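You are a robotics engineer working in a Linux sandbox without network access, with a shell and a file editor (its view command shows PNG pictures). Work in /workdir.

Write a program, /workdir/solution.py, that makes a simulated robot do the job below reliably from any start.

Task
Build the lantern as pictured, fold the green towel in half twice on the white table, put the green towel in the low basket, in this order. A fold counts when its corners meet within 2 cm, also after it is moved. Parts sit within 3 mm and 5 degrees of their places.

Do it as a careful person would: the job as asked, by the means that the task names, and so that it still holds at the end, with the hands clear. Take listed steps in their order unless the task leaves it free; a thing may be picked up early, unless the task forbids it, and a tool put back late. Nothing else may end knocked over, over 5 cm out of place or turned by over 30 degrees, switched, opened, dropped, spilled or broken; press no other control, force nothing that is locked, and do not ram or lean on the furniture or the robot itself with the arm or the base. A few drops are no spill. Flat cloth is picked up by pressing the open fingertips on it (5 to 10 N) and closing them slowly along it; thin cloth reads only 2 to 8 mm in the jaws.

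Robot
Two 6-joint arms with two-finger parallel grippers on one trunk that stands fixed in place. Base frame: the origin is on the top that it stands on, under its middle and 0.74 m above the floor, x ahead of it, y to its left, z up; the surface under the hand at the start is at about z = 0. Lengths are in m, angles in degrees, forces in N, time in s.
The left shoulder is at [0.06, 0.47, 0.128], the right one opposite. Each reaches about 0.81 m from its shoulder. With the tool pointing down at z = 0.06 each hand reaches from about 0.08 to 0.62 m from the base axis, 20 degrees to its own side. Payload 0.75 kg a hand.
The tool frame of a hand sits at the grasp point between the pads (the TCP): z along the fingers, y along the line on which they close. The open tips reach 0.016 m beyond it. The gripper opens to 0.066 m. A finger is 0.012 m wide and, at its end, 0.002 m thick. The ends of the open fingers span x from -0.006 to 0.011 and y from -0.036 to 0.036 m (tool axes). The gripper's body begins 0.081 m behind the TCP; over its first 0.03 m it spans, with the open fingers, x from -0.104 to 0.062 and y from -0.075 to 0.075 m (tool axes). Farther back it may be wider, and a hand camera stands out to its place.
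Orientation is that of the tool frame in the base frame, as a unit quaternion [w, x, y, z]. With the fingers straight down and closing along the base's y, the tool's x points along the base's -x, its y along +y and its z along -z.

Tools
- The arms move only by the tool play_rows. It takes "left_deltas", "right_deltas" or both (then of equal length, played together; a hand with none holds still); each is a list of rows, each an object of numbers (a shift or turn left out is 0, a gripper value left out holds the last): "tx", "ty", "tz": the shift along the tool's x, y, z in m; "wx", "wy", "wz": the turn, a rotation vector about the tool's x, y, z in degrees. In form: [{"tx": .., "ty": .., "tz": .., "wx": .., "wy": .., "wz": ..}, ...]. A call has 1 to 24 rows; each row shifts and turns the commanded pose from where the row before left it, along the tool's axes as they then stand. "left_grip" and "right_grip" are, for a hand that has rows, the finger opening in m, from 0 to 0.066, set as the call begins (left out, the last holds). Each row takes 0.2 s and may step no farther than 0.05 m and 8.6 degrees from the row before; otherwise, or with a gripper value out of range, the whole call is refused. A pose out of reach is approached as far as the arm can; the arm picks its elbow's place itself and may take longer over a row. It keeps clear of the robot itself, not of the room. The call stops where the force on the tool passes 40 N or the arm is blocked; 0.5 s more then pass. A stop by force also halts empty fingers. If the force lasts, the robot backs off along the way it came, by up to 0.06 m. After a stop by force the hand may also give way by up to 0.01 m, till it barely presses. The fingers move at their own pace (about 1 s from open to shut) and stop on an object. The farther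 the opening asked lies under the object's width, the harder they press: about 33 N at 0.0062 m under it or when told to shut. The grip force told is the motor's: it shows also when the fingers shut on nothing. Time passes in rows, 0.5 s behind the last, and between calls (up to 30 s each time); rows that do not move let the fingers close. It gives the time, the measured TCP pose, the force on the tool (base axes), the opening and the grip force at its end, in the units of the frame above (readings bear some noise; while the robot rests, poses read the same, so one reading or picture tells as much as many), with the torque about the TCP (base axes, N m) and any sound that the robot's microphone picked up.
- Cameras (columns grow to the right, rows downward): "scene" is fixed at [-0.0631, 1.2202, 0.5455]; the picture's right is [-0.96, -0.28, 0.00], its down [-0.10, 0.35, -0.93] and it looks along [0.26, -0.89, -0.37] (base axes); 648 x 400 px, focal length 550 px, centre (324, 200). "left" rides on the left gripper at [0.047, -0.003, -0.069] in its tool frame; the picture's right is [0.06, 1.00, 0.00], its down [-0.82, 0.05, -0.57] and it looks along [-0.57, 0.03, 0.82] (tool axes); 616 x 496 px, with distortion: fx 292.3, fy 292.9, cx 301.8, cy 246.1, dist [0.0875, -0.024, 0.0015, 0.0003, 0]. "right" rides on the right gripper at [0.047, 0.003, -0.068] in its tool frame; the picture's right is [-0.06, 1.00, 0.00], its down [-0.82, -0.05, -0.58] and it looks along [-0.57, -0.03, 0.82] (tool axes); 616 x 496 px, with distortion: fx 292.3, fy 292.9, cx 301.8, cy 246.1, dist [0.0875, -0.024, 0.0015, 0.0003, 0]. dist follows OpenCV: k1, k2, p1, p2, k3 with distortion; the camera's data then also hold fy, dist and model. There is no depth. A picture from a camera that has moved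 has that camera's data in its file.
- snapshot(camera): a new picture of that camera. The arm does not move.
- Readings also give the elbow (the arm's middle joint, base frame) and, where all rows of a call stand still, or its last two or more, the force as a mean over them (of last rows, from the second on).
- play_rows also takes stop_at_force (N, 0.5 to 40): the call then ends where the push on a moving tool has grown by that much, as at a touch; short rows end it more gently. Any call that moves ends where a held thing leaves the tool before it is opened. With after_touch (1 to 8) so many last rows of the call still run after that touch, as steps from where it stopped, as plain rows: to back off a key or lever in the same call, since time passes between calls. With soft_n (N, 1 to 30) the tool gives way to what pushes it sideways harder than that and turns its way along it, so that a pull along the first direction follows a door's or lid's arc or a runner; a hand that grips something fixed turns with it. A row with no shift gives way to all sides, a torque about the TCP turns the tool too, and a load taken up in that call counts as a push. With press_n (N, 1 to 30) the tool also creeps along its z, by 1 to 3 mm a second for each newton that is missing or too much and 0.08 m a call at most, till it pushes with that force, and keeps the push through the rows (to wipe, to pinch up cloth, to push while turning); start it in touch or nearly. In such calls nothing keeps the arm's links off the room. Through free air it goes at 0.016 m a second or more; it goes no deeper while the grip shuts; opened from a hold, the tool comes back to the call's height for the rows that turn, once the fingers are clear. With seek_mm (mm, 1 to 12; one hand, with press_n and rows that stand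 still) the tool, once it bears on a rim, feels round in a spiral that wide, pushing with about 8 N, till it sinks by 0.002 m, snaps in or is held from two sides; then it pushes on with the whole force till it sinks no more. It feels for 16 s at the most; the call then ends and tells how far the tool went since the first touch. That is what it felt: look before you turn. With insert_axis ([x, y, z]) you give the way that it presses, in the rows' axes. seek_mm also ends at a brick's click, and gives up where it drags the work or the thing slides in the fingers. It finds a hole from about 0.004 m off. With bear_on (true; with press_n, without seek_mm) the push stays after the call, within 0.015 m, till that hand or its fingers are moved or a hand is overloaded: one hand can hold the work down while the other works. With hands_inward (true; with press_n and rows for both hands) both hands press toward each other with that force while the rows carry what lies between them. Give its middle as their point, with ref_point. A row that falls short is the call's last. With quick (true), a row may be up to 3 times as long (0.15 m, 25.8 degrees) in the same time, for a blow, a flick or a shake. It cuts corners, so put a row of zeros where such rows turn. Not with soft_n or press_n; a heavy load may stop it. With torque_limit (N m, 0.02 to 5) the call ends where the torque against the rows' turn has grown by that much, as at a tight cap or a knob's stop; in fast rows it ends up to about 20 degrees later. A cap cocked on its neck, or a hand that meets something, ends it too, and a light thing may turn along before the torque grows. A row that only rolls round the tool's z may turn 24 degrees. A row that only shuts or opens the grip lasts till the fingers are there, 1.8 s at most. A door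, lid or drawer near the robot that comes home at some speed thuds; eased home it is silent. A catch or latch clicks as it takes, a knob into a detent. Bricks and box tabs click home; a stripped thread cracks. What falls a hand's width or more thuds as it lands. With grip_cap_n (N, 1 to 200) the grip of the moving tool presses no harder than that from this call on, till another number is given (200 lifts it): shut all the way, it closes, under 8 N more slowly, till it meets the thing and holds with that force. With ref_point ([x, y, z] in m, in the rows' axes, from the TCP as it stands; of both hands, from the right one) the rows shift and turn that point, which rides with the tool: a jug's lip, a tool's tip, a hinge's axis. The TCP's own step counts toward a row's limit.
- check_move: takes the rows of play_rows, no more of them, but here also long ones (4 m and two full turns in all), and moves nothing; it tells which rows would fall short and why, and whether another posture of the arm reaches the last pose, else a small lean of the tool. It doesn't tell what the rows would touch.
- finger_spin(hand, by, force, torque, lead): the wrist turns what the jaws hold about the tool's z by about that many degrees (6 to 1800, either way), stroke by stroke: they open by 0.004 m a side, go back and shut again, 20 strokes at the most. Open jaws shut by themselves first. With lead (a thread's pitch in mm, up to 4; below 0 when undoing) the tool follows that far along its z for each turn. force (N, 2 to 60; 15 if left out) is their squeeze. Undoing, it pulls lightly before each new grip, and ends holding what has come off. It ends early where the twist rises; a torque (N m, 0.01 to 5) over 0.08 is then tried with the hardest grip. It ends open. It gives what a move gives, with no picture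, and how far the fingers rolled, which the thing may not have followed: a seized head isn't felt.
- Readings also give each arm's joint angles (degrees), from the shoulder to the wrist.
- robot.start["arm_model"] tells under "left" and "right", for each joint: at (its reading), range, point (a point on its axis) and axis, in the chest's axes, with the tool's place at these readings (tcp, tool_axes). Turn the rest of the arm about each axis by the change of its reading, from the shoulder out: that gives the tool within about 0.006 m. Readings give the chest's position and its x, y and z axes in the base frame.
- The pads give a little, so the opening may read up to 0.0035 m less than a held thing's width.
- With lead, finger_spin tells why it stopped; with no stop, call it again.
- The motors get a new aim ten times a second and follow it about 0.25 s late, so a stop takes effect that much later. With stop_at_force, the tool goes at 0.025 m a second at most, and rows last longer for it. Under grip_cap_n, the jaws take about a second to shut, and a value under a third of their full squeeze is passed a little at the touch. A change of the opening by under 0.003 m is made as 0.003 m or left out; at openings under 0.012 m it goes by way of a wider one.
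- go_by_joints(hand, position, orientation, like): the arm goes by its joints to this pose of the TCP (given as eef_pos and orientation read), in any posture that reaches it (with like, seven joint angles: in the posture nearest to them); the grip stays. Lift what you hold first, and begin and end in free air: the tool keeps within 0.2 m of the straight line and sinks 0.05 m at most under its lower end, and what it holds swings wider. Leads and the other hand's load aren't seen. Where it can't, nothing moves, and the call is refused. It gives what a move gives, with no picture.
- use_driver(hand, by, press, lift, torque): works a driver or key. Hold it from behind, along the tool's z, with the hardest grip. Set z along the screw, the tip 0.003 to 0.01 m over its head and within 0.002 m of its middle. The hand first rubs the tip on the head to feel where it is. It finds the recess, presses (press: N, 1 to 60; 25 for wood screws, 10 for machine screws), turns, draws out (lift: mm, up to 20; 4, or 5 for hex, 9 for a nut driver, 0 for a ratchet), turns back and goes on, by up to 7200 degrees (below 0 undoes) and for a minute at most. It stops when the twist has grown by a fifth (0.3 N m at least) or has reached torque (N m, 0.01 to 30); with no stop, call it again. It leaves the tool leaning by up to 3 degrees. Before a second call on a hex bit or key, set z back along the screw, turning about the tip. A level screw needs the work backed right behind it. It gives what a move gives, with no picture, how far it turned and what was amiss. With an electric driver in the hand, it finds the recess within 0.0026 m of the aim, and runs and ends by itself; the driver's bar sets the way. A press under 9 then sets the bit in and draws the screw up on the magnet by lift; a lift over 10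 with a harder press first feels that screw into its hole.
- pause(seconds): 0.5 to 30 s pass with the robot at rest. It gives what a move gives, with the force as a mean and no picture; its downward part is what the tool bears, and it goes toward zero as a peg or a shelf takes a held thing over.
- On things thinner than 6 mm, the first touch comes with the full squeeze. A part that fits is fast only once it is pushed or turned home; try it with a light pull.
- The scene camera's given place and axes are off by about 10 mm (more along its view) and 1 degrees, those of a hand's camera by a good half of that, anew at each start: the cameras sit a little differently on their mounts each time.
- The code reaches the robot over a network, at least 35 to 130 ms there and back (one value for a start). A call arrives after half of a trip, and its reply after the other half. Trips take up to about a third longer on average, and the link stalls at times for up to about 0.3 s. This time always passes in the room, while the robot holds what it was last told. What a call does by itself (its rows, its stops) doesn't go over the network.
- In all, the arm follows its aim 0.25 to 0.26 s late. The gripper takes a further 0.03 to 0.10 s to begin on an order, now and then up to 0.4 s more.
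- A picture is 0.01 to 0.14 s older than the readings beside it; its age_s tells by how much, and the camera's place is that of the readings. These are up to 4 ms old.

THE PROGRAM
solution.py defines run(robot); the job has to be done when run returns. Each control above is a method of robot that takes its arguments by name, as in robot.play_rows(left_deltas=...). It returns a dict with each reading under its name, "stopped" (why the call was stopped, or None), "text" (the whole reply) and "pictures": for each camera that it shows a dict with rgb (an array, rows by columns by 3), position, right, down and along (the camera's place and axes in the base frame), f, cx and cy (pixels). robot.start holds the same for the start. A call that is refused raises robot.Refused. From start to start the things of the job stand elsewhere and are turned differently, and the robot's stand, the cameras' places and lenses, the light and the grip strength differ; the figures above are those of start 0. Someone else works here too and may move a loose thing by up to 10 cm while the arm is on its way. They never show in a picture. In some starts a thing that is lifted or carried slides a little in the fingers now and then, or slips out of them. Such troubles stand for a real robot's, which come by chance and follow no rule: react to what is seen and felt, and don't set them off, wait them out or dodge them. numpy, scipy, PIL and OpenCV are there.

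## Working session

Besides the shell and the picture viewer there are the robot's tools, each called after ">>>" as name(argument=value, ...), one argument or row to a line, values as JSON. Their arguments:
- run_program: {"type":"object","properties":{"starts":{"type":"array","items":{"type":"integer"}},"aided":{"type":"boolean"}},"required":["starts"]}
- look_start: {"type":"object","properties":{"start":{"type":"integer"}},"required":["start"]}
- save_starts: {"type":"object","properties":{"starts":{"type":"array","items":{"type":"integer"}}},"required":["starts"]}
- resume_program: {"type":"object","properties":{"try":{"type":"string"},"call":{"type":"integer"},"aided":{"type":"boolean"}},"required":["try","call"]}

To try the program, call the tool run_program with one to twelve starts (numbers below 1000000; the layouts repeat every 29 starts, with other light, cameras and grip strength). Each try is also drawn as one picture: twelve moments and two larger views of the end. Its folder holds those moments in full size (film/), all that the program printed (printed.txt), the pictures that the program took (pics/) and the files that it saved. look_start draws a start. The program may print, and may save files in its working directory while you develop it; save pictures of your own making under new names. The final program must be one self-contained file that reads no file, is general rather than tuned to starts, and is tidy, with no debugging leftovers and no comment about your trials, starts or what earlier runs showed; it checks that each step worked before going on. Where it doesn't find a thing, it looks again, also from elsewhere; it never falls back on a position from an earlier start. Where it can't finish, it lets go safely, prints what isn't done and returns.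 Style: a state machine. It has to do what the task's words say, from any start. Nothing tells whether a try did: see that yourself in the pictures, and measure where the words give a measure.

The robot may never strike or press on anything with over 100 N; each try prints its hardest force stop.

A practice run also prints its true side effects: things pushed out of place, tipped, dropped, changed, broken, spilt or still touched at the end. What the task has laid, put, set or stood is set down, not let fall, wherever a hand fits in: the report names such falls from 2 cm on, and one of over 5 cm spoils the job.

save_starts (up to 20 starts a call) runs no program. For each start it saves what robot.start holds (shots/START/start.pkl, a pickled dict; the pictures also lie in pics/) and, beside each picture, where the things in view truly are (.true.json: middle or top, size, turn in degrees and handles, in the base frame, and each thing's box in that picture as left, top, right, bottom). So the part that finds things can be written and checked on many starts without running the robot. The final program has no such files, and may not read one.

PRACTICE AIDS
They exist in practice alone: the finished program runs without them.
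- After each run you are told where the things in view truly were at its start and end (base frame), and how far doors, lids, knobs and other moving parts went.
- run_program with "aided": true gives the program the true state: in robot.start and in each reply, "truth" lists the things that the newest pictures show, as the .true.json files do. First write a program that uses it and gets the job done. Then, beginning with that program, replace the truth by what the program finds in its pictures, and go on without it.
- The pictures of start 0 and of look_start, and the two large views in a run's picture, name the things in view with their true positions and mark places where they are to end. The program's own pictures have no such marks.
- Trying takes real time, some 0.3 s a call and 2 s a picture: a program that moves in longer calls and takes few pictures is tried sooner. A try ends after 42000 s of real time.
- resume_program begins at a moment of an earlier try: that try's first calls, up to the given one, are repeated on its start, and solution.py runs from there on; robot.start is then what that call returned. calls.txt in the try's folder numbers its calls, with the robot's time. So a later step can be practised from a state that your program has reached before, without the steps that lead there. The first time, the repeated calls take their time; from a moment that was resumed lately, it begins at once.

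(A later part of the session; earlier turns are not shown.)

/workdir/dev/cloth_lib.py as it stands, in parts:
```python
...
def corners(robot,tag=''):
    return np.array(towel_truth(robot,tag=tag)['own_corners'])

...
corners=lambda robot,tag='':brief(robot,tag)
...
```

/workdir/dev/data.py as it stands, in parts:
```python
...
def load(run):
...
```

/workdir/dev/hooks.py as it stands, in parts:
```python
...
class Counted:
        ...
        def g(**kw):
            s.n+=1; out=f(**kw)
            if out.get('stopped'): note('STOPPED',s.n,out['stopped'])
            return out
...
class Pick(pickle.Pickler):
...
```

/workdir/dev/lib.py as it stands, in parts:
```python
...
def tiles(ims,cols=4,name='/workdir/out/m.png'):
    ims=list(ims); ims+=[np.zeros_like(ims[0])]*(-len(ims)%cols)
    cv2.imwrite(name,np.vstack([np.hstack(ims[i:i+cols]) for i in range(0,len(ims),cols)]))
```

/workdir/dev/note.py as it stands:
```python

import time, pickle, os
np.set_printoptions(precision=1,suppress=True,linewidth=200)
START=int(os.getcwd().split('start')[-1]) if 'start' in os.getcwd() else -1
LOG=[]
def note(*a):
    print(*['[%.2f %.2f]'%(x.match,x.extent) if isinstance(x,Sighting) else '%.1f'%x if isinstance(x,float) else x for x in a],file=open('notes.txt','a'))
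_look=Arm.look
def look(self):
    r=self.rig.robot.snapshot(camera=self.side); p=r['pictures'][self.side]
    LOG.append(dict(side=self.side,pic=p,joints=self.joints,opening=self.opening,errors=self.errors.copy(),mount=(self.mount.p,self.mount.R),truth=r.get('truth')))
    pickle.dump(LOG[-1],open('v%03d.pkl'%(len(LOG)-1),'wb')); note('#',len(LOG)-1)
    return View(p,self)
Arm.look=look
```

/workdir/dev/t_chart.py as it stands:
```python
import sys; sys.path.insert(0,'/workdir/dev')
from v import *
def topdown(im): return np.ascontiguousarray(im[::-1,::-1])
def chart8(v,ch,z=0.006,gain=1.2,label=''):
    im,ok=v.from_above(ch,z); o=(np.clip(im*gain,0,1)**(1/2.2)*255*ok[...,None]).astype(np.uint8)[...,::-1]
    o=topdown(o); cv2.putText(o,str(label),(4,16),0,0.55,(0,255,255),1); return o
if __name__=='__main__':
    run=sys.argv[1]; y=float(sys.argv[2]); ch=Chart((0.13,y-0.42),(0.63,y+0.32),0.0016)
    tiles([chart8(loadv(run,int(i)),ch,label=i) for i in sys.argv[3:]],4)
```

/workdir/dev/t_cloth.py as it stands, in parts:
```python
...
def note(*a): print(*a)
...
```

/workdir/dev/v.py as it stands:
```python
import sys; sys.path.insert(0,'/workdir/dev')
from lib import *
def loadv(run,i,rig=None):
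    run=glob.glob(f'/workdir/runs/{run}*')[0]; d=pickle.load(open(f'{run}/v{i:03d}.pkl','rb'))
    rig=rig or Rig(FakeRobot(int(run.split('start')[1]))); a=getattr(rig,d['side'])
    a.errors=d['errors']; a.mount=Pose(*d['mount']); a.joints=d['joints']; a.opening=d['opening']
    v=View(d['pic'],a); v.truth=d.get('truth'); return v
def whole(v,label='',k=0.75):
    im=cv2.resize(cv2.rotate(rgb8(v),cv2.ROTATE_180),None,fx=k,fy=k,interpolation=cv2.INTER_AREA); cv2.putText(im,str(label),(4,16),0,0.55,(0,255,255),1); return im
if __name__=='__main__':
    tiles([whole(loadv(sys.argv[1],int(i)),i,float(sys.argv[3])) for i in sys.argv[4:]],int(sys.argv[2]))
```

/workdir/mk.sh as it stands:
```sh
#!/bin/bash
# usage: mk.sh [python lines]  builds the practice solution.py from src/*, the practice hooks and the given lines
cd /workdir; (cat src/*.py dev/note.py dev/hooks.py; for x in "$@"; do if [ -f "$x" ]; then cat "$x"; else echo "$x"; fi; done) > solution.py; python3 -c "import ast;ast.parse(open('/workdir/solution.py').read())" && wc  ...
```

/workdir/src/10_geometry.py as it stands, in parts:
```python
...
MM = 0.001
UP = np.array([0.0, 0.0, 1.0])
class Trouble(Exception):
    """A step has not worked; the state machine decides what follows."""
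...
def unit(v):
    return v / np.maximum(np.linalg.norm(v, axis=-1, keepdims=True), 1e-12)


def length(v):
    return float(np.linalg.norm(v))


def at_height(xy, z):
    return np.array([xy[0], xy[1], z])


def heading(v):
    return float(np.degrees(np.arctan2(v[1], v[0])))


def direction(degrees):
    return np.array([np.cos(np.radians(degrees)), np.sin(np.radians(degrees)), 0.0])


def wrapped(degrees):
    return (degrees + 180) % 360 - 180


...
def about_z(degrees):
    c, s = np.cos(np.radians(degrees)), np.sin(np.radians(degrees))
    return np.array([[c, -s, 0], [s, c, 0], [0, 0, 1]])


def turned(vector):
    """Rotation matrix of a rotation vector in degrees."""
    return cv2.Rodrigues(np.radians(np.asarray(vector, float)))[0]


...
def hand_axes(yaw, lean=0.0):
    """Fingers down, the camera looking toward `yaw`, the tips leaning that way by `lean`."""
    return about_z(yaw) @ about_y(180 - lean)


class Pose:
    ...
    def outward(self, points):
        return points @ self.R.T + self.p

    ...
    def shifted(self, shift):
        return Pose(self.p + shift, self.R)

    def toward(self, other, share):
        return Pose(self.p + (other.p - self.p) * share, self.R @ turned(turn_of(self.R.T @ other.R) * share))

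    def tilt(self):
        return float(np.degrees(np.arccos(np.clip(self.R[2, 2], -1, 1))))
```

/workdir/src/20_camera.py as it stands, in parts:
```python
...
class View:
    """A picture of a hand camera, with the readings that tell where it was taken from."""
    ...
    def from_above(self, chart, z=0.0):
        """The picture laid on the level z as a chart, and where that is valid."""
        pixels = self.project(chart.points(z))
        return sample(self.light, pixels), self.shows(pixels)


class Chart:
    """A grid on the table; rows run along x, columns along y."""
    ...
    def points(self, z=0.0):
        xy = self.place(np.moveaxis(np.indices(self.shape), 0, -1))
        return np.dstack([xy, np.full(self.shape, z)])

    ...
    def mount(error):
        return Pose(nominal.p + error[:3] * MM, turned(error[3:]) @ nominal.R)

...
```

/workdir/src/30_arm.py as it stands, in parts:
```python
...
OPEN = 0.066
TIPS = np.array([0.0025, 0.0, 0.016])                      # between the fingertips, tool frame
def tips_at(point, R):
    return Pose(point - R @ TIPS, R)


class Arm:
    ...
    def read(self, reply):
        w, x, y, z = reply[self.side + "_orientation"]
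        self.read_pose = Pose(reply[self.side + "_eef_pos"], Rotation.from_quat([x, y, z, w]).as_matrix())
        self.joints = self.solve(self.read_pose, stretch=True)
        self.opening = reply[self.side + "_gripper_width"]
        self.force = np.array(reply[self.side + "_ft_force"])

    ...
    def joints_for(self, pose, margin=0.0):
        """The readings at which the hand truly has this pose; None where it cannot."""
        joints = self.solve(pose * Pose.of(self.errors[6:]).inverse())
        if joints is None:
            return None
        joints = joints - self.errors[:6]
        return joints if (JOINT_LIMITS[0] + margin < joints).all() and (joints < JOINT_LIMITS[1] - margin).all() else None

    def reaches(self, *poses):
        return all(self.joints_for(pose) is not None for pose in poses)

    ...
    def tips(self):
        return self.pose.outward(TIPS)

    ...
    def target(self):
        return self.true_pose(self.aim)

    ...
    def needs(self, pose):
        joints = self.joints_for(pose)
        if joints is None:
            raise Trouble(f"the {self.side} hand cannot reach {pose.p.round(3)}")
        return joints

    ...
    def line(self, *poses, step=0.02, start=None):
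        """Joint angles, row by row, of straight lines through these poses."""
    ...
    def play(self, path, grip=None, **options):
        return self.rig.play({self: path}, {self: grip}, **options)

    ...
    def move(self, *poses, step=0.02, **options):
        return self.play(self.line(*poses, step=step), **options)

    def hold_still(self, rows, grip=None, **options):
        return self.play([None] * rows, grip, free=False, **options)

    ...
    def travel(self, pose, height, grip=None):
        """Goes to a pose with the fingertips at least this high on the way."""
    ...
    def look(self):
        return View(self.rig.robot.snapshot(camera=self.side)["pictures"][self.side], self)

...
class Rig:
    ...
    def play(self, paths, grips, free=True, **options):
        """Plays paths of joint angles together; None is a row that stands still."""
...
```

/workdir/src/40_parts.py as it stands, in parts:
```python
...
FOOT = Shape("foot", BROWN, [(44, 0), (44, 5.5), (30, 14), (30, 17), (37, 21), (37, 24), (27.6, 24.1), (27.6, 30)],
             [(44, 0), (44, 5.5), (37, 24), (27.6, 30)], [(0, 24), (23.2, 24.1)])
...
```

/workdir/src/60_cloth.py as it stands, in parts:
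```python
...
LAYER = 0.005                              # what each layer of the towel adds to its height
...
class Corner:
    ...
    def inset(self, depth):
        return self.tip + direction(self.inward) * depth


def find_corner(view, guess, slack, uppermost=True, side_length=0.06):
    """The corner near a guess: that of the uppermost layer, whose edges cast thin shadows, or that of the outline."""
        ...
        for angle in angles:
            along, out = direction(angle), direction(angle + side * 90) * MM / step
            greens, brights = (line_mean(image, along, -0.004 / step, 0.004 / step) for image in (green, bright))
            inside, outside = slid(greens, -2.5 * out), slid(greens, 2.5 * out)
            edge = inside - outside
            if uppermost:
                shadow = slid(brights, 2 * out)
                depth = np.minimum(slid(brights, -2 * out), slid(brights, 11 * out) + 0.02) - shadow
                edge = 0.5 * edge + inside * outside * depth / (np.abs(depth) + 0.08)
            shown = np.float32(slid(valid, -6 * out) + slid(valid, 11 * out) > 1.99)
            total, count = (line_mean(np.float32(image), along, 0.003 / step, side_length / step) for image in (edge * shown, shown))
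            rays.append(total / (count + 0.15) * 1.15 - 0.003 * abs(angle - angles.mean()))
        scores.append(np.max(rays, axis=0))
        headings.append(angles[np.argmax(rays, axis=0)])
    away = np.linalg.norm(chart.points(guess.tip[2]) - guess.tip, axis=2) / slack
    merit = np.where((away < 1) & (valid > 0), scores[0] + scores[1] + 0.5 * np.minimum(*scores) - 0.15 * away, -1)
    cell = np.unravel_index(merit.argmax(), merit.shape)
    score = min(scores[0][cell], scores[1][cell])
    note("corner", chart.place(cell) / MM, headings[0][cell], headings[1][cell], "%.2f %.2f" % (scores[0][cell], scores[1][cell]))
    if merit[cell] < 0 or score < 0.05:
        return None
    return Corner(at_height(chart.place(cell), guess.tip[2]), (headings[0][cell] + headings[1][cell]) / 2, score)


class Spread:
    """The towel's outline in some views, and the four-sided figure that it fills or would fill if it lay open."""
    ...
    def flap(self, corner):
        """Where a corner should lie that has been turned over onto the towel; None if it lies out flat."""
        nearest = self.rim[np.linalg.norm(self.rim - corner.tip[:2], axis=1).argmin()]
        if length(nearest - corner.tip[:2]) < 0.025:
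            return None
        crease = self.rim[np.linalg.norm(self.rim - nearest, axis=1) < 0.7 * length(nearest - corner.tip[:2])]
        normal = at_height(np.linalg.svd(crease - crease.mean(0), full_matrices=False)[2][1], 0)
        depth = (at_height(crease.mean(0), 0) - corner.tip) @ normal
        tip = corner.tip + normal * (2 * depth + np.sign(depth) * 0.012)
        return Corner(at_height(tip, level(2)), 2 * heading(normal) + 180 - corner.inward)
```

View /workdir/out/m.png

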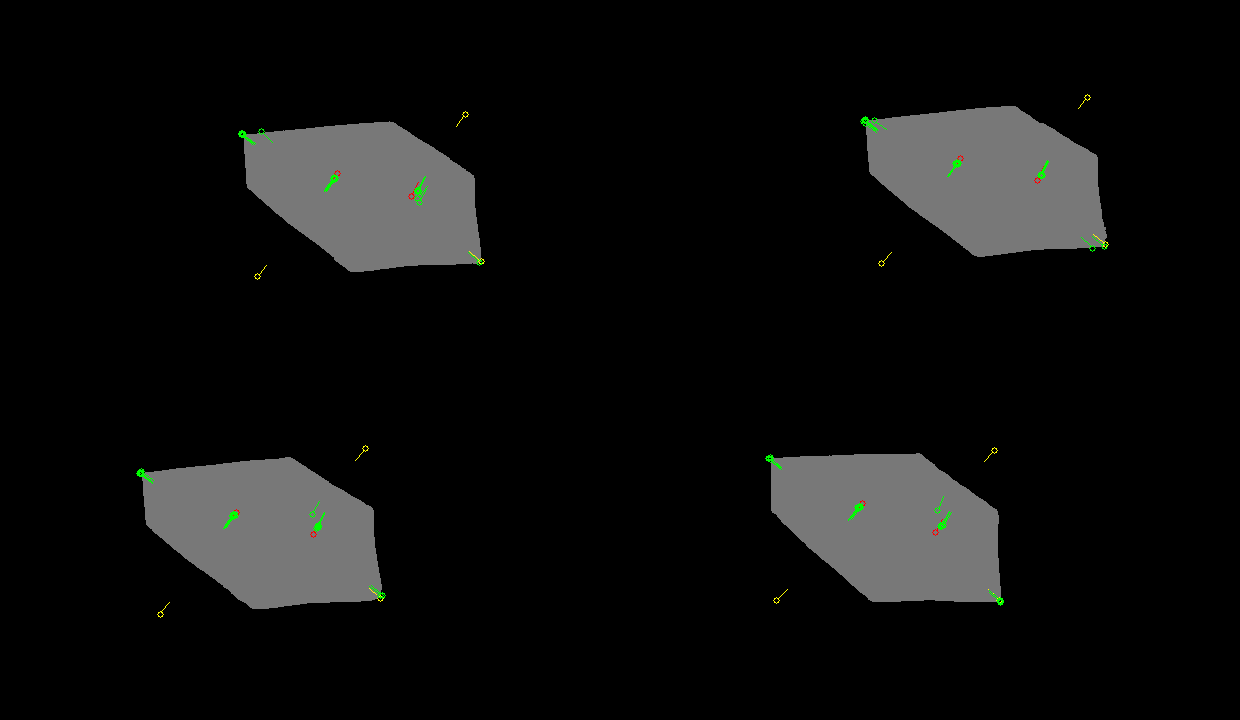

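```bash
cd /workdir && python3 - <<'E'
p='src/60_cloth.py'; s=open(p).read()
s=s.replace("edge = 0.5 * edge + inside","edge = 0.6 * edge + inside").replace("score < 0.05","score < 0.38")
s=s.replace("tip = corner.tip + normal * (2 * depth + np.sign(depth) * 0.012)","tip = corner.tip + normal * 2 * depth")
open(p,'w').write(s)
E
cat > src/70_towel.py <<'E'


# ---------------------------------------------------------------- handling the towel

STRADDLE = 0.05                            # opening at which the fingers stand on either side of a corner
INSET = 0.016                              # how far from its tip they take it


def within_reach(arm, tips, R):
    """The hand with its fingertips at a point, leaning away from the shoulder as far as that takes."""
    for lean in range(0, 46):
        pose = tips_at(tips, turned(direction(arm.bearing(tips) - 90) * lean) @ R)
        joints = arm.joints_for(pose)
        if joints is not None and joints[2] > 36:
            return pose
    raise Trouble(f"the {arm.side} hand cannot reach {tips.round(3)}")


def track(arm, stops, counts):
    """Rows that take the fingertips through these (point, axes) in so many rows each."""
    last, path = Pose(arm.target.outward(TIPS), arm.target.R), []
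    for (point, R), count in zip(stops, counts):
        goal = Pose(point, within_reach(arm, point, R).R)
        between = [last.toward(goal, (i + 1) / count) for i in range(count)]
        path += [arm.needs(within_reach(arm, pose.p, pose.R)) for pose in between]
        last = goal
    return path


class Towel:
    def __init__(self, rig, lantern):
        self.rig, self.lantern = rig, lantern
        self.spots = [np.array([0.35, 0.1, 0.0]), np.array([0.35, -0.2, 0.0])]

    def other(self, arm):
        return self.rig.right if arm is self.rig.left else self.rig.left

    def nearer_arm(self, point):
        return self.rig.left if point[1] > 0 else self.rig.right

    def safe_height(self, arm, goal):
        """How high the fingertips go on their way: over the lantern and the basket, or just over the towel."""
        return 0.07 if length((arm.tips - goal)[:2]) < 0.1 else 0.15

    def park(self, arm):
        bearing = -35 if arm is self.rig.left else 35
        pose = Pose(at_height(arm.shoulder + direction(bearing) * 0.2, 0.22), hand_axes(bearing))
        if length(arm.target.p - pose.p) > 0.02:
            arm.travel(pose, 0.15, OPEN)

    def camera_over(self, arm, spot, yaw, height, lean=0):
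        """The hand with its camera at this height and the spot in the part of the picture that the fingers leave free."""
        for lean in range(lean, 50, 2):
            R = hand_axes(yaw, lean)
            eye = at_height(spot, height) - direction(yaw) * height * np.tan(np.radians(lean + 14))
            pose = Pose(eye - R @ arm.mount.p, R)
            if arm.reaches(pose) and arm.needs(pose)[2] > 34:
                return pose
        raise Trouble(f"the {arm.side} hand cannot look at {spot.round(3)}")

    def look_at(self, spot):
        arm = self.nearer_arm(spot)
        self.park(self.other(arm))
        arm.travel(self.camera_over(arm, spot, arm.bearing(spot), 0.32), 0.15, OPEN)
        return arm.look()

    def look_over(self):
        """Looks till the towel's whole outline has been seen."""
        views = [self.look_at(spot) for spot in self.spots]
        for attempt in range(7):
            spread = Spread(views)
            if len(spread.unseen) < 8:
                note("spread", spread.area * 1e4, *[c.tip[:2] / MM for c in spread.corners])
                return spread
            crowd = (np.linalg.norm(spread.unseen[:, None] - spread.unseen, axis=2) < 0.1).sum(1)
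            views.append(self.look_at(at_height(spread.unseen[crowd.argmax()], 0)))
        raise Trouble("the towel's outline is partly hidden")

    def way_to(self, arm, corner):
        """The hand's axes for a corner: the fingers close across it, and lean only along it."""
        ways = []
        for half_turn in (0, 180):
            for skew in range(-15, 16, 5):
                for lean in range(-20, 46, 2):
                    R = hand_axes(corner.inward + half_turn + skew, lean)
                    joints = [arm.joints_for(tips_at(corner.inset(INSET) + UP * z, R), margin=5) for z in (0, 0.05)]
                    if all(q is not None and q[2] > 36 for q in joints):
                        ways.append((abs(lean) * (2 if lean < 0 else 1) + 1.5 * abs(skew) + half_turn / 10 + abs(joints[0][5]) / 10, R))
        if not ways:
            raise Trouble("a corner of the towel is out of reach")
        return min(ways, key=lambda way: way[0])[1]

    def take(self, arm, corner, layers=1, slack=0.04, inset=INSET, opening=STRADDLE):
        """Takes the uppermost layers of a corner between the fingers; gives the corner as it lay."""
        for attempt in range(2):
            R = self.way_to(arm, corner)
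            hover = tips_at(corner.inset(inset) + UP * 0.05, R)
            arm.travel(hover, self.safe_height(arm, hover.p), opening)
            guess, corner = corner, find_corner(arm.look(), corner, slack)
            if corner is None:
                raise Trouble("a corner of the towel is not where it was")
            if length(corner.tip - guess.tip) < 0.015 and abs(corner.inward - guess.inward) < 10:
                break
        place, under = corner.inset(inset), corner.tip[2] + 0.002 - layers * LAYER
        arm.move(tips_at(at_height(place, under + 0.025), R), step=0.012)
        arm.move(tips_at(at_height(place, under - 0.005), R), step=0.004, free=False)
        touch, force = arm.tips[2], arm.force[2]
        for rise in (0.002, 0.0005, -0.002) if under > 0.002 else (-0.003, -0.006):
            arm.move(tips_at(at_height(place, touch + rise), R), step=0.001, free=False)
            shut = arm.tips
            arm.hold_still(6, grip=0)
            note("take", arm.side, "touch", touch / MM, force, "shut", (shut - at_height(place, 0)) / MM, "w", arm.opening / MM, "lean", 180 - Pose(R=R).tilt())
            if arm.opening > 0.002:
                return corner
            arm.play(arm.line(tips_at(at_height(place, touch + 0.012), R)) + [None] * 3, opening, free=False)
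        raise Trouble("the fingers have missed the towel")

    def release(self, *arms, opening=STRADDLE):
        self.rig.play({arm: [None] * 4 for arm in arms}, {arm: opening for arm in arms}, free=False)
        self.rig.play({arm: track(arm, [(arm.target.outward(TIPS) + UP * 0.05, arm.target.R)], [4]) for arm in arms}, {})
E
cat > dev/tw.py <<'E'

def truth(job,tag,show=True):
    r=job.rig.robot.r.snapshot(camera='scene'); job.rig.robot.n+=1
    t=[x for x in r.get('truth') or [] if x['name']=='green towel']
    if not t: note(tag,'no truth'); return
    t=t[0]; c=np.array(t['own_corners']); f=lambda c:' '.join('%d,%d,%d'%tuple(np.round(p*1e3)) for p in c)
    note('TRUTH',tag,f(c),'| out',f(np.array(t['corners'])),'top',t['top_z']*1e3,'open %.2f'%t['lies_open'],'t %.0f'%r['t']); return c
def tints(job,run):
    import glob
    fs=sorted(glob.glob('/workdir/runs/%s*/v0*.pkl'%run))[:30]; ds=[pickle.load(open(f,'rb')) for f in fs]
    for a in (job.rig.left,job.rig.right):
        vs=[View(d['pic'],a) for d in [d for d in ds if d['side']==a.side][:10]]; a.tint=np.median([v.white/v.white[1] for v in vs],axis=0)
def experiment(f):
    def patch(job):
        if not hasattr(job,'towel'):
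            tints(job,RESUME[0]); job.towel=Towel(job.rig,job.lantern.places[FOOT]); note('lantern',job.towel.lantern*1e3)
        def mark(tag):
            Pick(open('ck%03d.pkl'%job.rig.robot.n,'wb')).dump(job); note('== mark',tag,job.rig.robot.n)
        try: f(job,job.towel,job.rig.left,job.rig.right,mark)
        except Trouble as e: note('TROUBLE',e)
        job.state=None
    return patch
E
cat > dev/e1.py <<'E'
RESUME=('031_start107',143)
@experiment
def PATCH(job,T,L,R,mark):
    truth(job,'start')
    s=T.look_over(); c=s.corners; job.c=c; job.f1=s.flap(c[1]); mark('spread')
    T.park(R)
    got=T.take(L,s.flap(c[3])); truth(job,'taken')
    p=got.inset(INSET); m=unit(at_height(c[3].tip-got.tip,0)); h=length(c[3].tip-got.tip)/2
    shift=np.array([0.0,0.08,0]); R0=L.target.R
    end=c[3].tip+shift
    L.play(track(L,[(at_height((c[3].tip+got.tip)/2,h-0.025),R0),(at_height(c[3].tip-m*0.01,0.035),turned(direction(heading(m)+90)*15)@R0)],[6,7])); truth(job,'over')
    L.play(track(L,[(at_height(end-m*0.04,0.03),L.target.R)],[5])); truth(job,'pulled'); note(L.tips*1e3,L.opening*1e3)
    T.release(L); truth(job,'released'); mark('unfolded')
    s=T.look_over(); job.c=s.corners; job.f1=s.flap(s.corners[1]); mark('spread2')
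E
./mk.sh dev/tw.py dev/e1.py; cat dev/n.sh
```

```text
1622 solution.py
#!/bin/bash
cat /workdir/runs/$1*/notes.txt | awk '/^#/{printf "#%s ",$2;next}{print}' | sed 's/  */ /g; s/\[ /[/g; s/ \]/]/g' | cut -c1-170
```

>>> resume_program(
  try="031_start107",
  call=143,
  aided=true,
)

```text
start 107: the program crashed; ended at 235 s after 1 calls; force stops 0; side effects: none; picture: runs/033_start107/film.png
truly, at the start (base frame, m): lantern foot middle [0.299, 0.406, 0.015], turned 133.0 degrees; lantern cup middle [0.338, 0.16, 0.007], turned 165.0 degrees; lantern tealight middle [0.367, 0.3, 0.009], turned 78.0 degrees; lantern glass middle [0.567, 0.192, 0.035], turned 173.0 degrees; lantern band middle [0.455, 0.354, 0.008], turned 94.0 degrees; lantern crown middle [0.441, 0.171, 0.013], turned -93.0 degrees; green towel middle [0.384, -0.1, 0.004], its own corners [[0.233, -0.323, 0.003], [0.384, -0.21, 0.008], [0.521, 0.132, 0.003], [0.42, -0.044, 0.008]], 82% lying open; white table top [0.35, -0.1, 0.0], turned -90.0 degrees; low basket top [0.397, -0.458, 0.004], turned -91.0 degrees; leaflet middle [0.645, -0.099, 0.133], turned -88.0 degrees; laundry powder box middle [0.7, 0.25, 0.118], turned -90.0 degrees; low basket middle [0.397, -0.458, 0.034], turned -91.0 degrees
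truly, at the end (base frame, m): lantern foot middle [0.3, 0.405, 0.015], turned 133.0 degrees; lantern cup middle [0.299, 0.405, 0.031], turned -163.0 degrees; lantern tealight middle [0.299, 0.405, 0.037], turned 86.0 degrees; lantern glass middle [0.3, 0.405, 0.059], turned -157.0 degrees; lantern band middle [0.3, 0.404, 0.032], turned 98.0 degrees; lantern crown middle [0.299, 0.405, 0.1], turned -61.0 degrees; green towel middle [0.384, -0.1, 0.004], its own corners [[0.233, -0.323, 0.003], [0.384, -0.21, 0.008], [0.521, 0.132, 0.003], [0.42, -0.044, 0.008]], 82% lying open; white table top [0.35, -0.1, 0.0], turned -90.0 degrees; low basket top [0.397, -0.458, 0.004], turned -91.0 degrees; low basket middle [0.397, -0.458, 0.034], turned -91.0 degrees; parts bin middle [0.65, 0.46, 0.063], turned -90.0 degrees; laundry powder box middle [0.7, 0.25, 0.118], turned -90.0 degrees; parts bin middle [0.395, -0.66, 0.063], turned -90.0 degrees
Traceback (most recent call last):
  File "solution.py", line 1582, in run
    PATCH(job); t0=time.time()
    ~~~~~^^^^^
  File "solution.py", line 1605, in patch
    try: f(job,job.towel,job.rig.left,job.rig.right,mark)
         ~^^^^^^^^^^^^^^^^^^^^^^^^^^^^^^^^^^^^^^^^^^^^^^^
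  File "solution.py", line 1612, in PATCH
    truth(job,'start')
    ~~~~~^^^^^^^^^^^^^
  File "solution.py", line 1593, in truth
    note('TRUTH',tag,f(c),'| out',f(np.array(t['corners'])),'top',t['top_z']*1e3,'open %.2f'%t['lies_open'],'t %.0f'%r['t']); return c
                                                                                                                     ~^^^^^
KeyError: 't'
```

```bash
cd /workdir && sed -i "s/,'t %.0f'%r\['t'\])/)/" dev/tw.py && ./mk.sh dev/tw.py dev/e1.py; tail -2 runs/033*/calls.txt | cut -c1-150
```

```text
1622 solution.py
143 234.8 s snapshot
144 235.1 s snapshot
```

>>> resume_program(
  try="031_start107",
  call=143,
  aided=true,
)

```text
start 107: the program ran to its end; ended at 276 s after 31 calls; force stops 0; side effects: none; picture: runs/034_start107/film.png
truly, at the start (base frame, m): lantern foot middle [0.299, 0.406, 0.015], turned 133.0 degrees; lantern cup middle [0.338, 0.16, 0.007], turned 165.0 degrees; lantern tealight middle [0.367, 0.3, 0.009], turned 78.0 degrees; lantern glass middle [0.567, 0.192, 0.035], turned 173.0 degrees; lantern band middle [0.455, 0.354, 0.008], turned 94.0 degrees; lantern crown middle [0.441, 0.171, 0.013], turned -93.0 degrees; green towel middle [0.384, -0.1, 0.004], its own corners [[0.233, -0.323, 0.003], [0.384, -0.21, 0.008], [0.521, 0.132, 0.003], [0.42, -0.044, 0.008]], 82% lying open; white table top [0.35, -0.1, 0.0], turned -90.0 degrees; low basket top [0.397, -0.458, 0.004], turned -91.0 degrees; leaflet middle [0.645, -0.099, 0.133], turned -88.0 degrees; laundry powder box middle [0.7, 0.25, 0.118], turned -90.0 degrees; low basket middle [0.397, -0.458, 0.034], turned -91.0 degrees
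truly, at the end (base frame, m): lantern foot middle [0.3, 0.405, 0.015], turned 133.0 degrees; lantern glass middle [0.3, 0.405, 0.059], turned -157.0 degrees; lantern band middle [0.3, 0.404, 0.032], turned 98.0 degrees; lantern crown middle [0.299, 0.405, 0.1], turned -61.0 degrees; green towel middle [0.349, -0.031, 0.004], its own corners [[0.179, -0.24, 0.003], [0.343, -0.15, 0.008], [0.512, 0.174, 0.004], [0.229, 0.205, 0.012]], 92% lying open; white table top [0.35, -0.1, 0.0], turned -90.0 degrees; low basket top [0.397, -0.458, 0.004], turned -91.0 degrees; low basket middle [0.397, -0.458, 0.034], turned -91.0 degrees
```

```bash
cd /workdir && dev/n.sh 034; tail -2 runs/034*/calls.txt | cut -c1-150
```

```text
lantern [311. 401.9 -0.5]
TRUTH start 233,-323,3 384,-210,8 521,132,3 420,-44,8 | out 359,78,3 233,-323,3 410,-316,14 521,132,3 top 18.0 open 0.82
#0 #1 #2 spread 1066.1 [238.6 -326.4] [537.2 -321.2] [529.3 130.6] [246.3 110.8]
== mark spread 152
#3 corner [429.9 -50.8] 183.4 93.4 0.88 0.86
take left touch 4.4 5.5 shut [0.4 0.5 7.3] w 3.3 lean 12.0
TRUTH taken 233,-323,3 384,-210,8 521,131,3 419,-44,8 | out 343,56,12 233,-323,3 410,-316,14 521,131,3 top 23.0 open 0.80
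TRUTH over 226,-308,3 374,-193,8 489,155,4 254,97,35 | out 234,119,31 226,-308,3 400,-299,14 489,155,4 top 35.0 open 0.88
TRUTH pulled 179,-240,3 343,-150,8 512,174,4 276,159,33 | out 179,-240,3 353,-259,14 512,174,4 256,181,29 top 33.0 open 0.89
[276.6 164.7 30.9] 3.3
TRUTH released 179,-240,3 343,-150,8 512,174,4 229,205,12 | out 179,-240,3 352,-259,14 512,174,4 229,205,12 top 18.0 open 0.92
== mark unfolded 167
#4 #5 #6 spread 1227.3 [186.5 -240.7] [498.5 -284.5] [522. 165.1] [256.6 202.4]
== mark spread2 174
== end None call 174 real 0
173 276.3 s play_rows
174 276.4 s snapshot
```

```bash
cd /workdir && python3 dev/v.py 034 4 0.7 0 1 2 3 4 5 6; ls runs/034*/ runs/034*/film
```

```text
runs/034_start107/:
calls.txt
ck152.pkl
ck167.pkl
ck174.pkl
film
film.png
notes.txt
pics
printed.txt
solution.py
v000.pkl
v001.pkl
v002.pkl
v003.pkl
v004.pkl
v005.pkl
v006.pkl

runs/034_start107/film:
00_235s.png
01_235s.png
02_235s.png
03_251s.png
04_260s.png
05_260s.png
06_263s.png
07_263s.png
08_264s.png
09_268s.png
10_268s.png
11_276s.png
```

View /workdir/out/m.png

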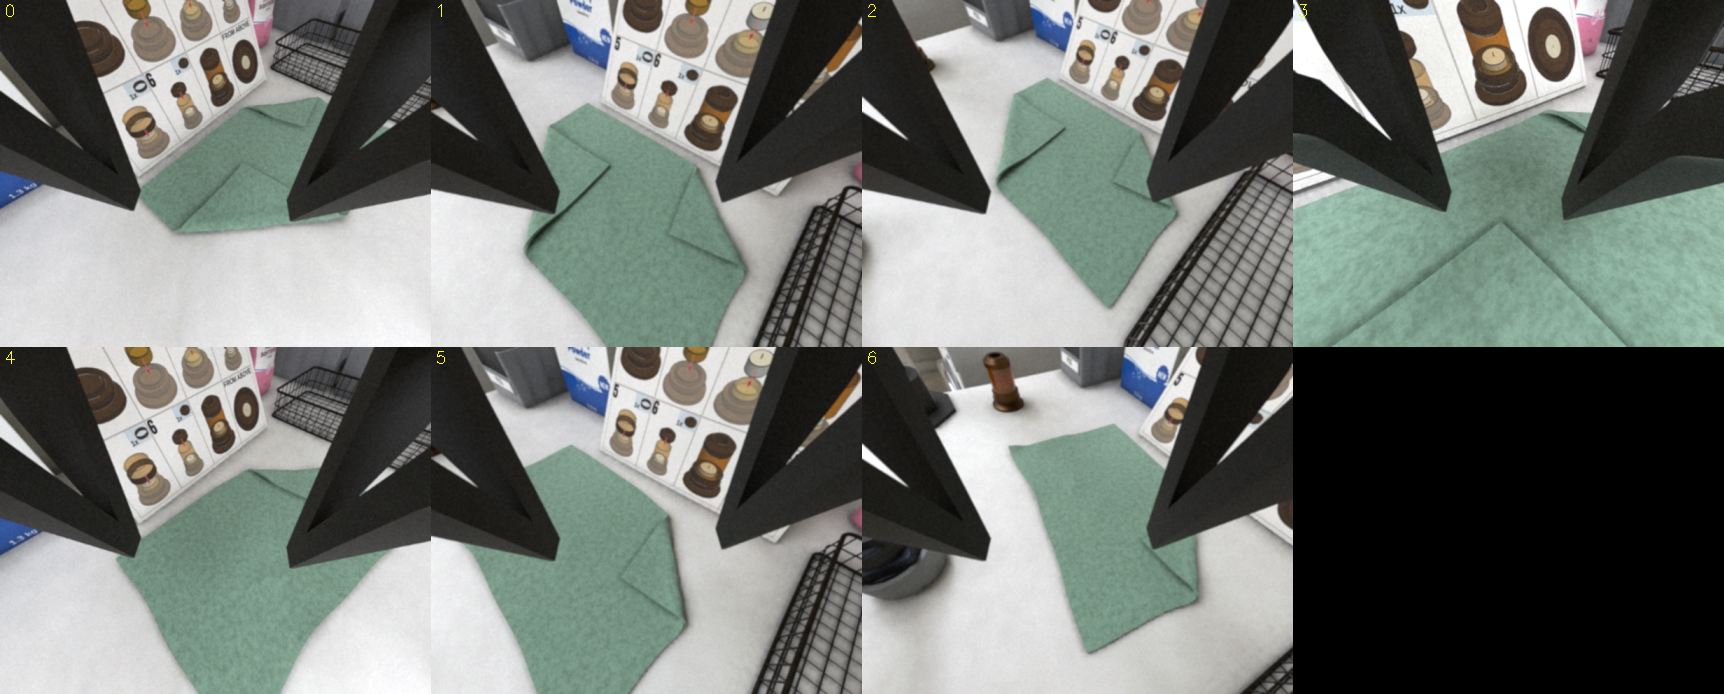

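```bash
cd /workdir && cat > dev/e2.py <<'E'
RESUME=('034_start107',174)
@experiment
def PATCH(job,T,L,R,mark):
    c=job.c
    T.park(R); far=T.take(L,job.f1); near=T.take(R,c[0]); truth(job,'taken'); mark('taken')
    u=unit(c[2].tip+c[3].tip-c[0].tip-c[1].tip); v=np.cross(u,UP); ins=INSET/2**.5
    RL,RR=L.target.R,R.target.R
    an=(c[0].tip+c[3].tip)/2+v*(ins+0.003); af=(c[1].tip+c[2].tip)/2-v*(ins+0.003)
    en=c[3].tip+v*(ins+0.003)-u*0.08; ef=c[2].tip-v*(ins+0.003)-u*0.05
    RL2=about_z(wrapped(c[2].inward-far.inward))@RL; RR2=about_z(-45)@RR
    note(far.inward,c[2].inward,heading(-RL[:,0]),heading(-RR[:,0]))
    pl=track(L,[(at_height(af,0.19),RL),(at_height(ef,0.02),RL2)],[8,10])
    pr=track(R,[(at_height(an,0.19),RR2),(at_height(en,0.04),RR2)],[8,10])
    for a,b in ((0,8),(8,18)):
        T.rig.play({L:pl[a:b],R:pr[a:b]},{}); truth(job,'f%d'%b); note(L.tips*1e3,R.tips*1e3,L.opening*1e3,R.opening*1e3); L.look(); R.look()
    T.release(L,R); truth(job,'released'); L.look(); R.look(); mark('fold1')
    T.spots=[np.array([0.4,0.12,0]),np.array([0.28,0.1,0])]
    s=T.look_over(); job.c=s.corners; mark('spread')
E
./mk.sh dev/tw.py dev/e2.py
```

```text
1626 solution.py
```

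>>> resume_program(
  try="034_start107",
  call=174,
  aided=true,
)

```text
start 107: the program ran to its end; ended at 336 s after 39 calls; force stops 0; side effects: none; picture: runs/035_start107/film.png
truly, at the start (base frame, m): lantern foot middle [0.299, 0.406, 0.015], turned 133.0 degrees; lantern cup middle [0.338, 0.16, 0.007], turned 165.0 degrees; lantern tealight middle [0.367, 0.3, 0.009], turned 78.0 degrees; lantern glass middle [0.567, 0.192, 0.035], turned 173.0 degrees; lantern band middle [0.455, 0.354, 0.008], turned 94.0 degrees; lantern crown middle [0.441, 0.171, 0.013], turned -93.0 degrees; green towel middle [0.384, -0.1, 0.004], its own corners [[0.233, -0.323, 0.003], [0.384, -0.21, 0.008], [0.521, 0.132, 0.003], [0.42, -0.044, 0.008]], 82% lying open; white table top [0.35, -0.1, 0.0], turned -90.0 degrees; low basket top [0.397, -0.458, 0.004], turned -91.0 degrees; leaflet middle [0.645, -0.099, 0.133], turned -88.0 degrees; laundry powder box middle [0.7, 0.25, 0.118], turned -90.0 degrees; low basket middle [0.397, -0.458, 0.034], turned -91.0 degrees
truly, at the end (base frame, m): lantern foot middle [0.3, 0.405, 0.015], turned 133.0 degrees; lantern glass middle [0.3, 0.405, 0.059], turned -157.0 degrees; lantern band middle [0.3, 0.404, 0.032], turned 98.0 degrees; lantern crown middle [0.299, 0.405, 0.1], turned -61.0 degrees; green towel middle [0.369, 0.063, 0.006], its own corners [[0.267, 0.193, 0.013], [0.521, 0.127, 0.019], [0.512, 0.174, 0.004], [0.225, 0.201, 0.012]], 55% lying open; white table top [0.35, -0.1, 0.0], turned -90.0 degrees; low basket top [0.397, -0.458, 0.004], turned -91.0 degrees; low basket middle [0.397, -0.458, 0.034], turned -91.0 degrees; parts bin middle [0.395, -0.66, 0.063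], turned -90.0 degrees
```

```bash
cd /workdir && cat > dev/all.sh <<'E'
#!/bin/bash
# notes and all views of a run
cd /workdir; dev/n.sh $1; n=$(ls runs/$1*/v[0-9]*.pkl | wc -l); python3 dev/v.py $1 ${2:-4} ${3:-0.6} $(seq ${4:-0} $((n-1))); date
E
chmod +x dev/all.sh; dev/all.sh 035
```

```text
#0 corner [351.7 -151.9] -354.5 -444.5 0.84 0.86
#1 corner [351.7 -151.9] -354.5 -444.5 0.78 0.86
take left touch 7.1 5.6 shut [-1.3 -1.1 8.7] w 3.3 lean 40.0
#2 corner [183.5 -240.7] 441.5 354.5 0.59 0.72
take right touch 3.1 17.6 shut [5.2 5. 4.6] w 3.3 lean 0.0
TRUTH taken 177,-238,3 348,-146,11 512,174,4 225,201,12 | out 177,-238,3 383,-230,5 512,174,4 225,201,12 top 21.0 open 0.92
== mark taken 191
-399.5 219.5 -39.5 36.5
TRUTH f8 207,-14,184 474,-41,182 512,174,4 225,201,12 | out 209,-25,12 500,-86,18 512,174,4 225,201,12 top 194.0 open 0.57
[493.1 -54.5 178.4] [237.1 -19.8 190.2] 3.3 3.3
#3 #4 TRUTH f18 234,131,34 503,125,27 512,174,4 225,201,12 | out 211,-23,14 503,-72,11 512,174,4 225,201,12 top 46.0 open 0.55
[503.8 114.1 22.6] [264.3 122.3 41.9] 3.0 3.0
#5 #6 TRUTH released 267,193,13 521,127,19 512,174,4 225,201,12 | out 211,-23,13 502,-74,3 512,174,4 225,201,12 top 25.0 open 0.55
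#7 #8 == mark fold1 204
#9 #10 #11 spread 743.7 [222.5 -39.5] [514.5 -80.5] [549.1 165.7] [234.9 198.8]
== mark spread 213
== end None call 213 real 0
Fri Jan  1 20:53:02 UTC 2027
```

View /workdir/out/m.png

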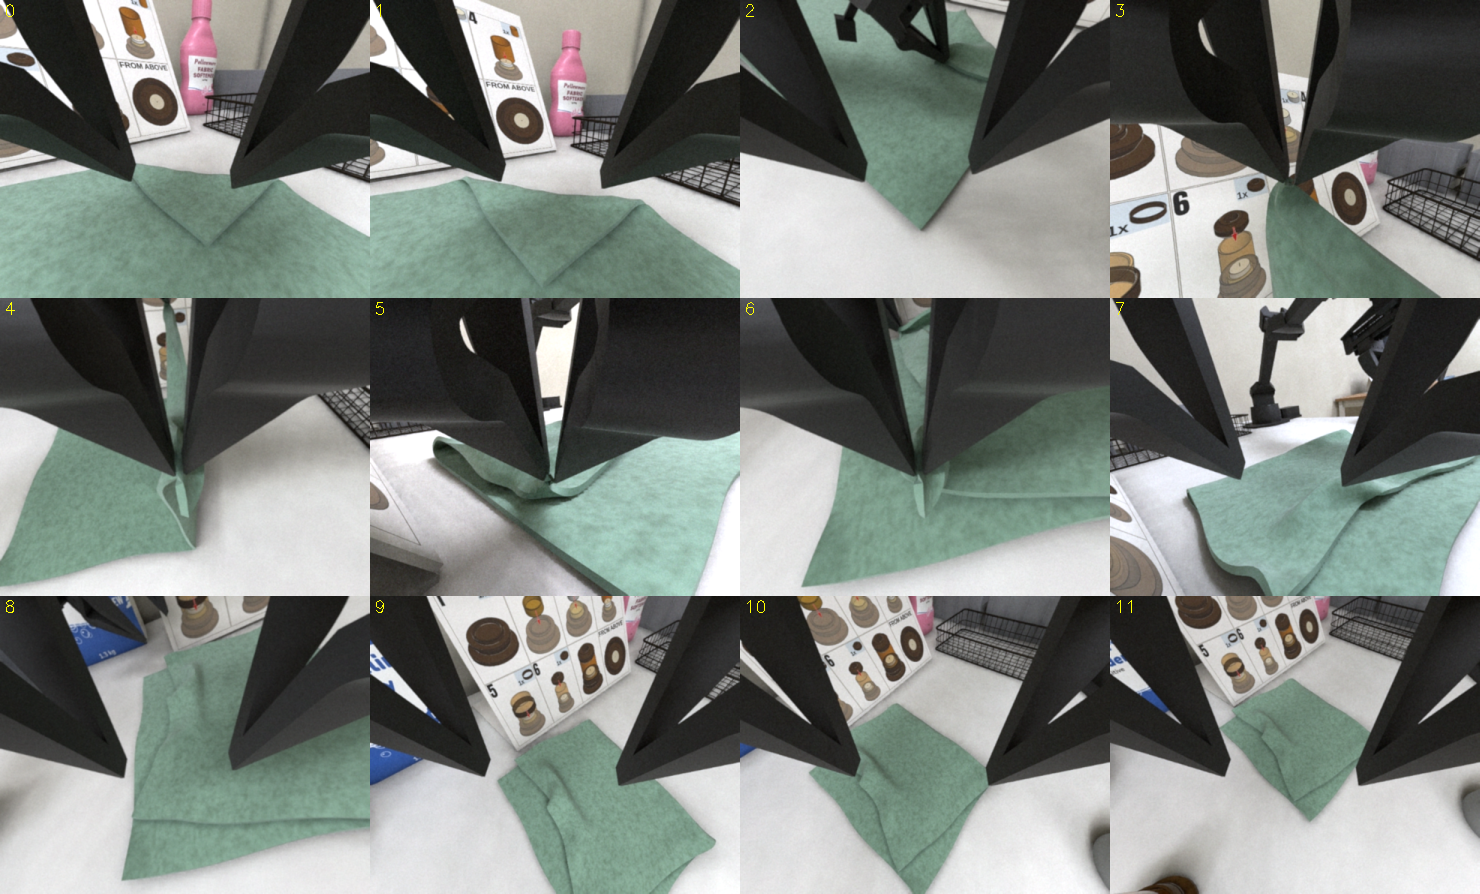

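```bash
cd /workdir && python3 - <<'E'
p='src/70_towel.py'; s=open(p).read()
a=s.index("        arm.move(tips_at(at_height(place, under + 0.025), R), step=0.012)"); b=s.index("            shut = arm.tips")
s=s[:a]+"""        touch, force = self.touch(arm, at_height(place, under), R), arm.force[2]
        for rise in (0.002, 0.0005, -0.002) if under > 0.002 else (-0.001, -0.004):
            arm.move(tips_at(at_height(place, touch + rise), R), step=0.001, free=False)
"""+s[b:]
s=s.replace("""    def take(self""","""    def touch(self, arm, point, R):
        \"\"\"Lowers the fingertips till they rest on something near this point; gives their height.\"\"\"
        arm.move(tips_at(point + UP * 0.02, R), step=0.012)
        for depth in np.arange(0.0, 0.016, 0.003):
            arm.move(tips_at(point - UP * depth, R), step=0.004, free=False)
            note("  touch", depth / MM, (arm.tips - point) / MM, arm.force)
            if arm.tips[2] > point[2] - depth + 0.0015:
                return arm.tips[2]
        raise Trouble("the fingers find no hold on the table")

    def drag(self, grip, across, shift, layers):
        \"\"\"Slides the towel by pressing the open fingertips on it, side by side along the heading `across`.\"\"\"
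        arm = self.nearer_arm(grip + shift / 2)
        self.park(self.other(arm))
        yaw = min((across + 90, across - 90), key=lambda angle: abs(wrapped(angle - arm.bearing(grip))))
        for lean in range(0, 46, 2):
            R = hand_axes(yaw, lean)
            if all(arm.reaches(pose) and arm.needs(pose)[2] > 36 for pose in
                   (tips_at(grip + way + UP * z, R) for way in (0, shift) for z in (0.0, 0.06))):
                break
        arm.travel(tips_at(at_height(grip, 0.05), R), 0.15, OPEN)
        height = self.touch(arm, at_height(grip, layers * LAYER), R) - 0.003
        arm.move(tips_at(at_height(grip, height), R), tips_at(at_height(grip + shift, height), R), step=0.008, free=False)
        note("dragged", arm.side, lean, (arm.tips - grip - shift) / MM, arm.force)
        arm.move(arm.target.shifted(UP * 0.05), step=0.01)

    def take(self""")
s=s.replace("STRADDLE = 0.05  ","STRADDLE = 0.054 ")
s=s.replace("if length(corner.tip - guess.tip) < 0.015 and abs(corner.inward - guess.inward) < 10:","if length(corner.tip - guess.tip) < 0.025 and abs(corner.inward - guess.inward) < 15:")
open(p,'w').write(s)
E
cat > dev/e3.py <<'E'
RESUME=('034_start107',152)
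@experiment
def PATCH(job,T,L,R,mark):
    s=T.look_over(); c=s.corners
    T.park(R)
    got=T.take(L,s.flap(c[3])); truth(job,'taken')
    m=unit(at_height(c[3].tip-got.tip,0)); h=length(c[3].tip-got.tip)/2; R0=L.target.R
    L.play(track(L,[(at_height((c[3].tip+got.tip)/2-m*0.015,h-0.025),R0),(at_height(c[3].tip-m*0.065,0.035),turned(direction(heading(m)+90)*15)@R0)],[6,7])); truth(job,'over')
    T.release(L); truth(job,'released'); mark('unfolded')
    s=T.look_over(); c=s.corners; mid=np.mean([k.tip for k in c],axis=0)
    u=unit(c[2].tip+c[3].tip-c[0].tip-c[1].tip)
    T.drag((c[2].tip+c[3].tip)/2-u*0.03,heading(c[2].tip-c[3].tip),at_height([0.335,-0.015]-mid[:2],0),1); truth(job,'dragged')
    s=T.look_over(); job.c=s.corners; job.f1=s.flap(s.corners[1]); mark('spread2')
E
./mk.sh dev/tw.py dev/e3.py
```

```text
1645 solution.py
```

>>> resume_program(
  try="034_start107",
  call=152,
  aided=true,
)

```text
start 107: the program ran to its end; ended at 312 s after 48 calls; force stops 0; side effects: none; picture: runs/036_start107/film.png
truly, at the start (base frame, m): lantern foot middle [0.299, 0.406, 0.015], turned 133.0 degrees; lantern cup middle [0.338, 0.16, 0.007], turned 165.0 degrees; lantern tealight middle [0.367, 0.3, 0.009], turned 78.0 degrees; lantern glass middle [0.567, 0.192, 0.035], turned 173.0 degrees; lantern band middle [0.455, 0.354, 0.008], turned 94.0 degrees; lantern crown middle [0.441, 0.171, 0.013], turned -93.0 degrees; green towel middle [0.384, -0.1, 0.004], its own corners [[0.233, -0.323, 0.003], [0.384, -0.21, 0.008], [0.521, 0.132, 0.003], [0.42, -0.044, 0.008]], 82% lying open; white table top [0.35, -0.1, 0.0], turned -90.0 degrees; low basket top [0.397, -0.458, 0.004], turned -91.0 degrees; leaflet middle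 [0.645, -0.099, 0.133], turned -88.0 degrees; laundry powder box middle [0.7, 0.25, 0.118], turned -90.0 degrees; low basket middle [0.397, -0.458, 0.034], turned -91.0 degrees
truly, at the end (base frame, m): lantern foot middle [0.3, 0.405, 0.015], turned 133.0 degrees; lantern glass middle [0.3, 0.405, 0.059], turned -157.0 degrees; lantern band middle [0.3, 0.404, 0.032], turned 98.0 degrees; lantern crown middle [0.299, 0.405, 0.1], turned -61.0 degrees; green towel middle [0.349, -0.012, 0.004], its own corners [[0.233, -0.259, 0.003], [0.369, -0.129, 0.008], [0.47, 0.223, 0.003], [0.179, 0.191, 0.006]], 94% lying open; white table top [0.35, -0.1, 0.0], turned -90.0 degrees; low basket top [0.397, -0.458, 0.004], turned -91.0 degrees; low basket middle [0.397, -0.458, 0.034], turned -91.0 degrees
```

```bash
cd /workdir && cat > dev/mosaic.py <<'E'
import sys; sys.path.insert(0,'/workdir/dev')
from t_chart import *
def mosaic(run,ids,ch,z=0.005):
    tot=0; W=0
    for i in ids:
        v=loadv(run,i); im,ok=v.from_above(ch,z); w=ok*(v.camera.p[2]/np.sum((ch.points()-v.camera.p)**2,axis=2))**6
        tot=tot+im*w[...,None]; W=W+w
    o=topdown((np.clip(1.2*tot/(W[...,None]+1e-9),0,1)**(1/2.2)*255).astype(np.uint8)[...,::-1]); cv2.putText(o,str(ids),(4,16),0,0.55,(0,0,255),1); return o
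if __name__=='__main__':
    y=float(sys.argv[2]); half=float(sys.argv[3]); ch=Chart((0.1,y-half),(0.6,y+half),0.0012)
    tiles([mosaic(sys.argv[1],[int(i) for i in g.split(',')],ch) for g in sys.argv[4:]],min(3,len(sys.argv)-4))
E
dev/n.sh 036
```

```text
#0 #1 #2 spread 1067.8 [238.5 -326.5] [537.1 -321.3] [529.3 127.] [246.3 122.]
#3 corner [429.5 -50.2] 184.5 94.5 0.89 0.88
 touch 0.0 [0.5 -1.5 0.7] [1.7 -2. 1.9]
 touch 3.0 [0.6 -1.6 -0.4] [-0.8 1.4 5.]
take left touch 4.6 5.0 shut [-0.1 -0.7 6.3] w 4.3 lean 14.0
TRUTH taken 233,-323,3 384,-210,8 521,132,3 418,-43,8 | out 342,55,12 233,-323,3 410,-316,14 521,132,3 top 22.0 open 0.80
TRUTH over 233,-323,3 384,-210,8 521,132,3 294,75,33 | out 267,104,22 233,-323,3 410,-316,14 521,132,3 top 35.0 open 0.90
TRUTH released 233,-323,3 384,-210,8 521,132,3 228,127,5 | out 228,127,5 233,-323,3 410,-316,14 521,132,3 top 18.0 open 0.94
== mark unfolded 174
#4 #5 #6 spread 1244.6 [240. -327.7] [537. -317.3] [529.3 129.] [240. 123.9]
 touch 0.0 [-1. -1. 0.7] [1.2 -0.8 2.6]
 touch 3.0 [-0.9 -1. -1.1] [1.4 -1.8 4.3]
dragged left 0 [2.5 -2.2 0.5] [5.5 -5.9 2.1]
TRUTH dragged 233,-259,3 369,-129,8 470,223,3 179,191,6 | out 179,191,6 233,-259,3 403,-233,14 470,223,3 top 18.0 open 0.94
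#7 #8 #9 #10 spread 1250.2 [240.4 -259.9] [536.6 -223.6] [482.7 215.4] [191.5 205.2]
== mark spread2 200
== end None call 200 real 0
```

```bash
cd /workdir && python3 dev/mosaic.py 036 -0.05 0.36 0,1,2 4,5,6 7,8,9,10
```

```text
(no output)
```

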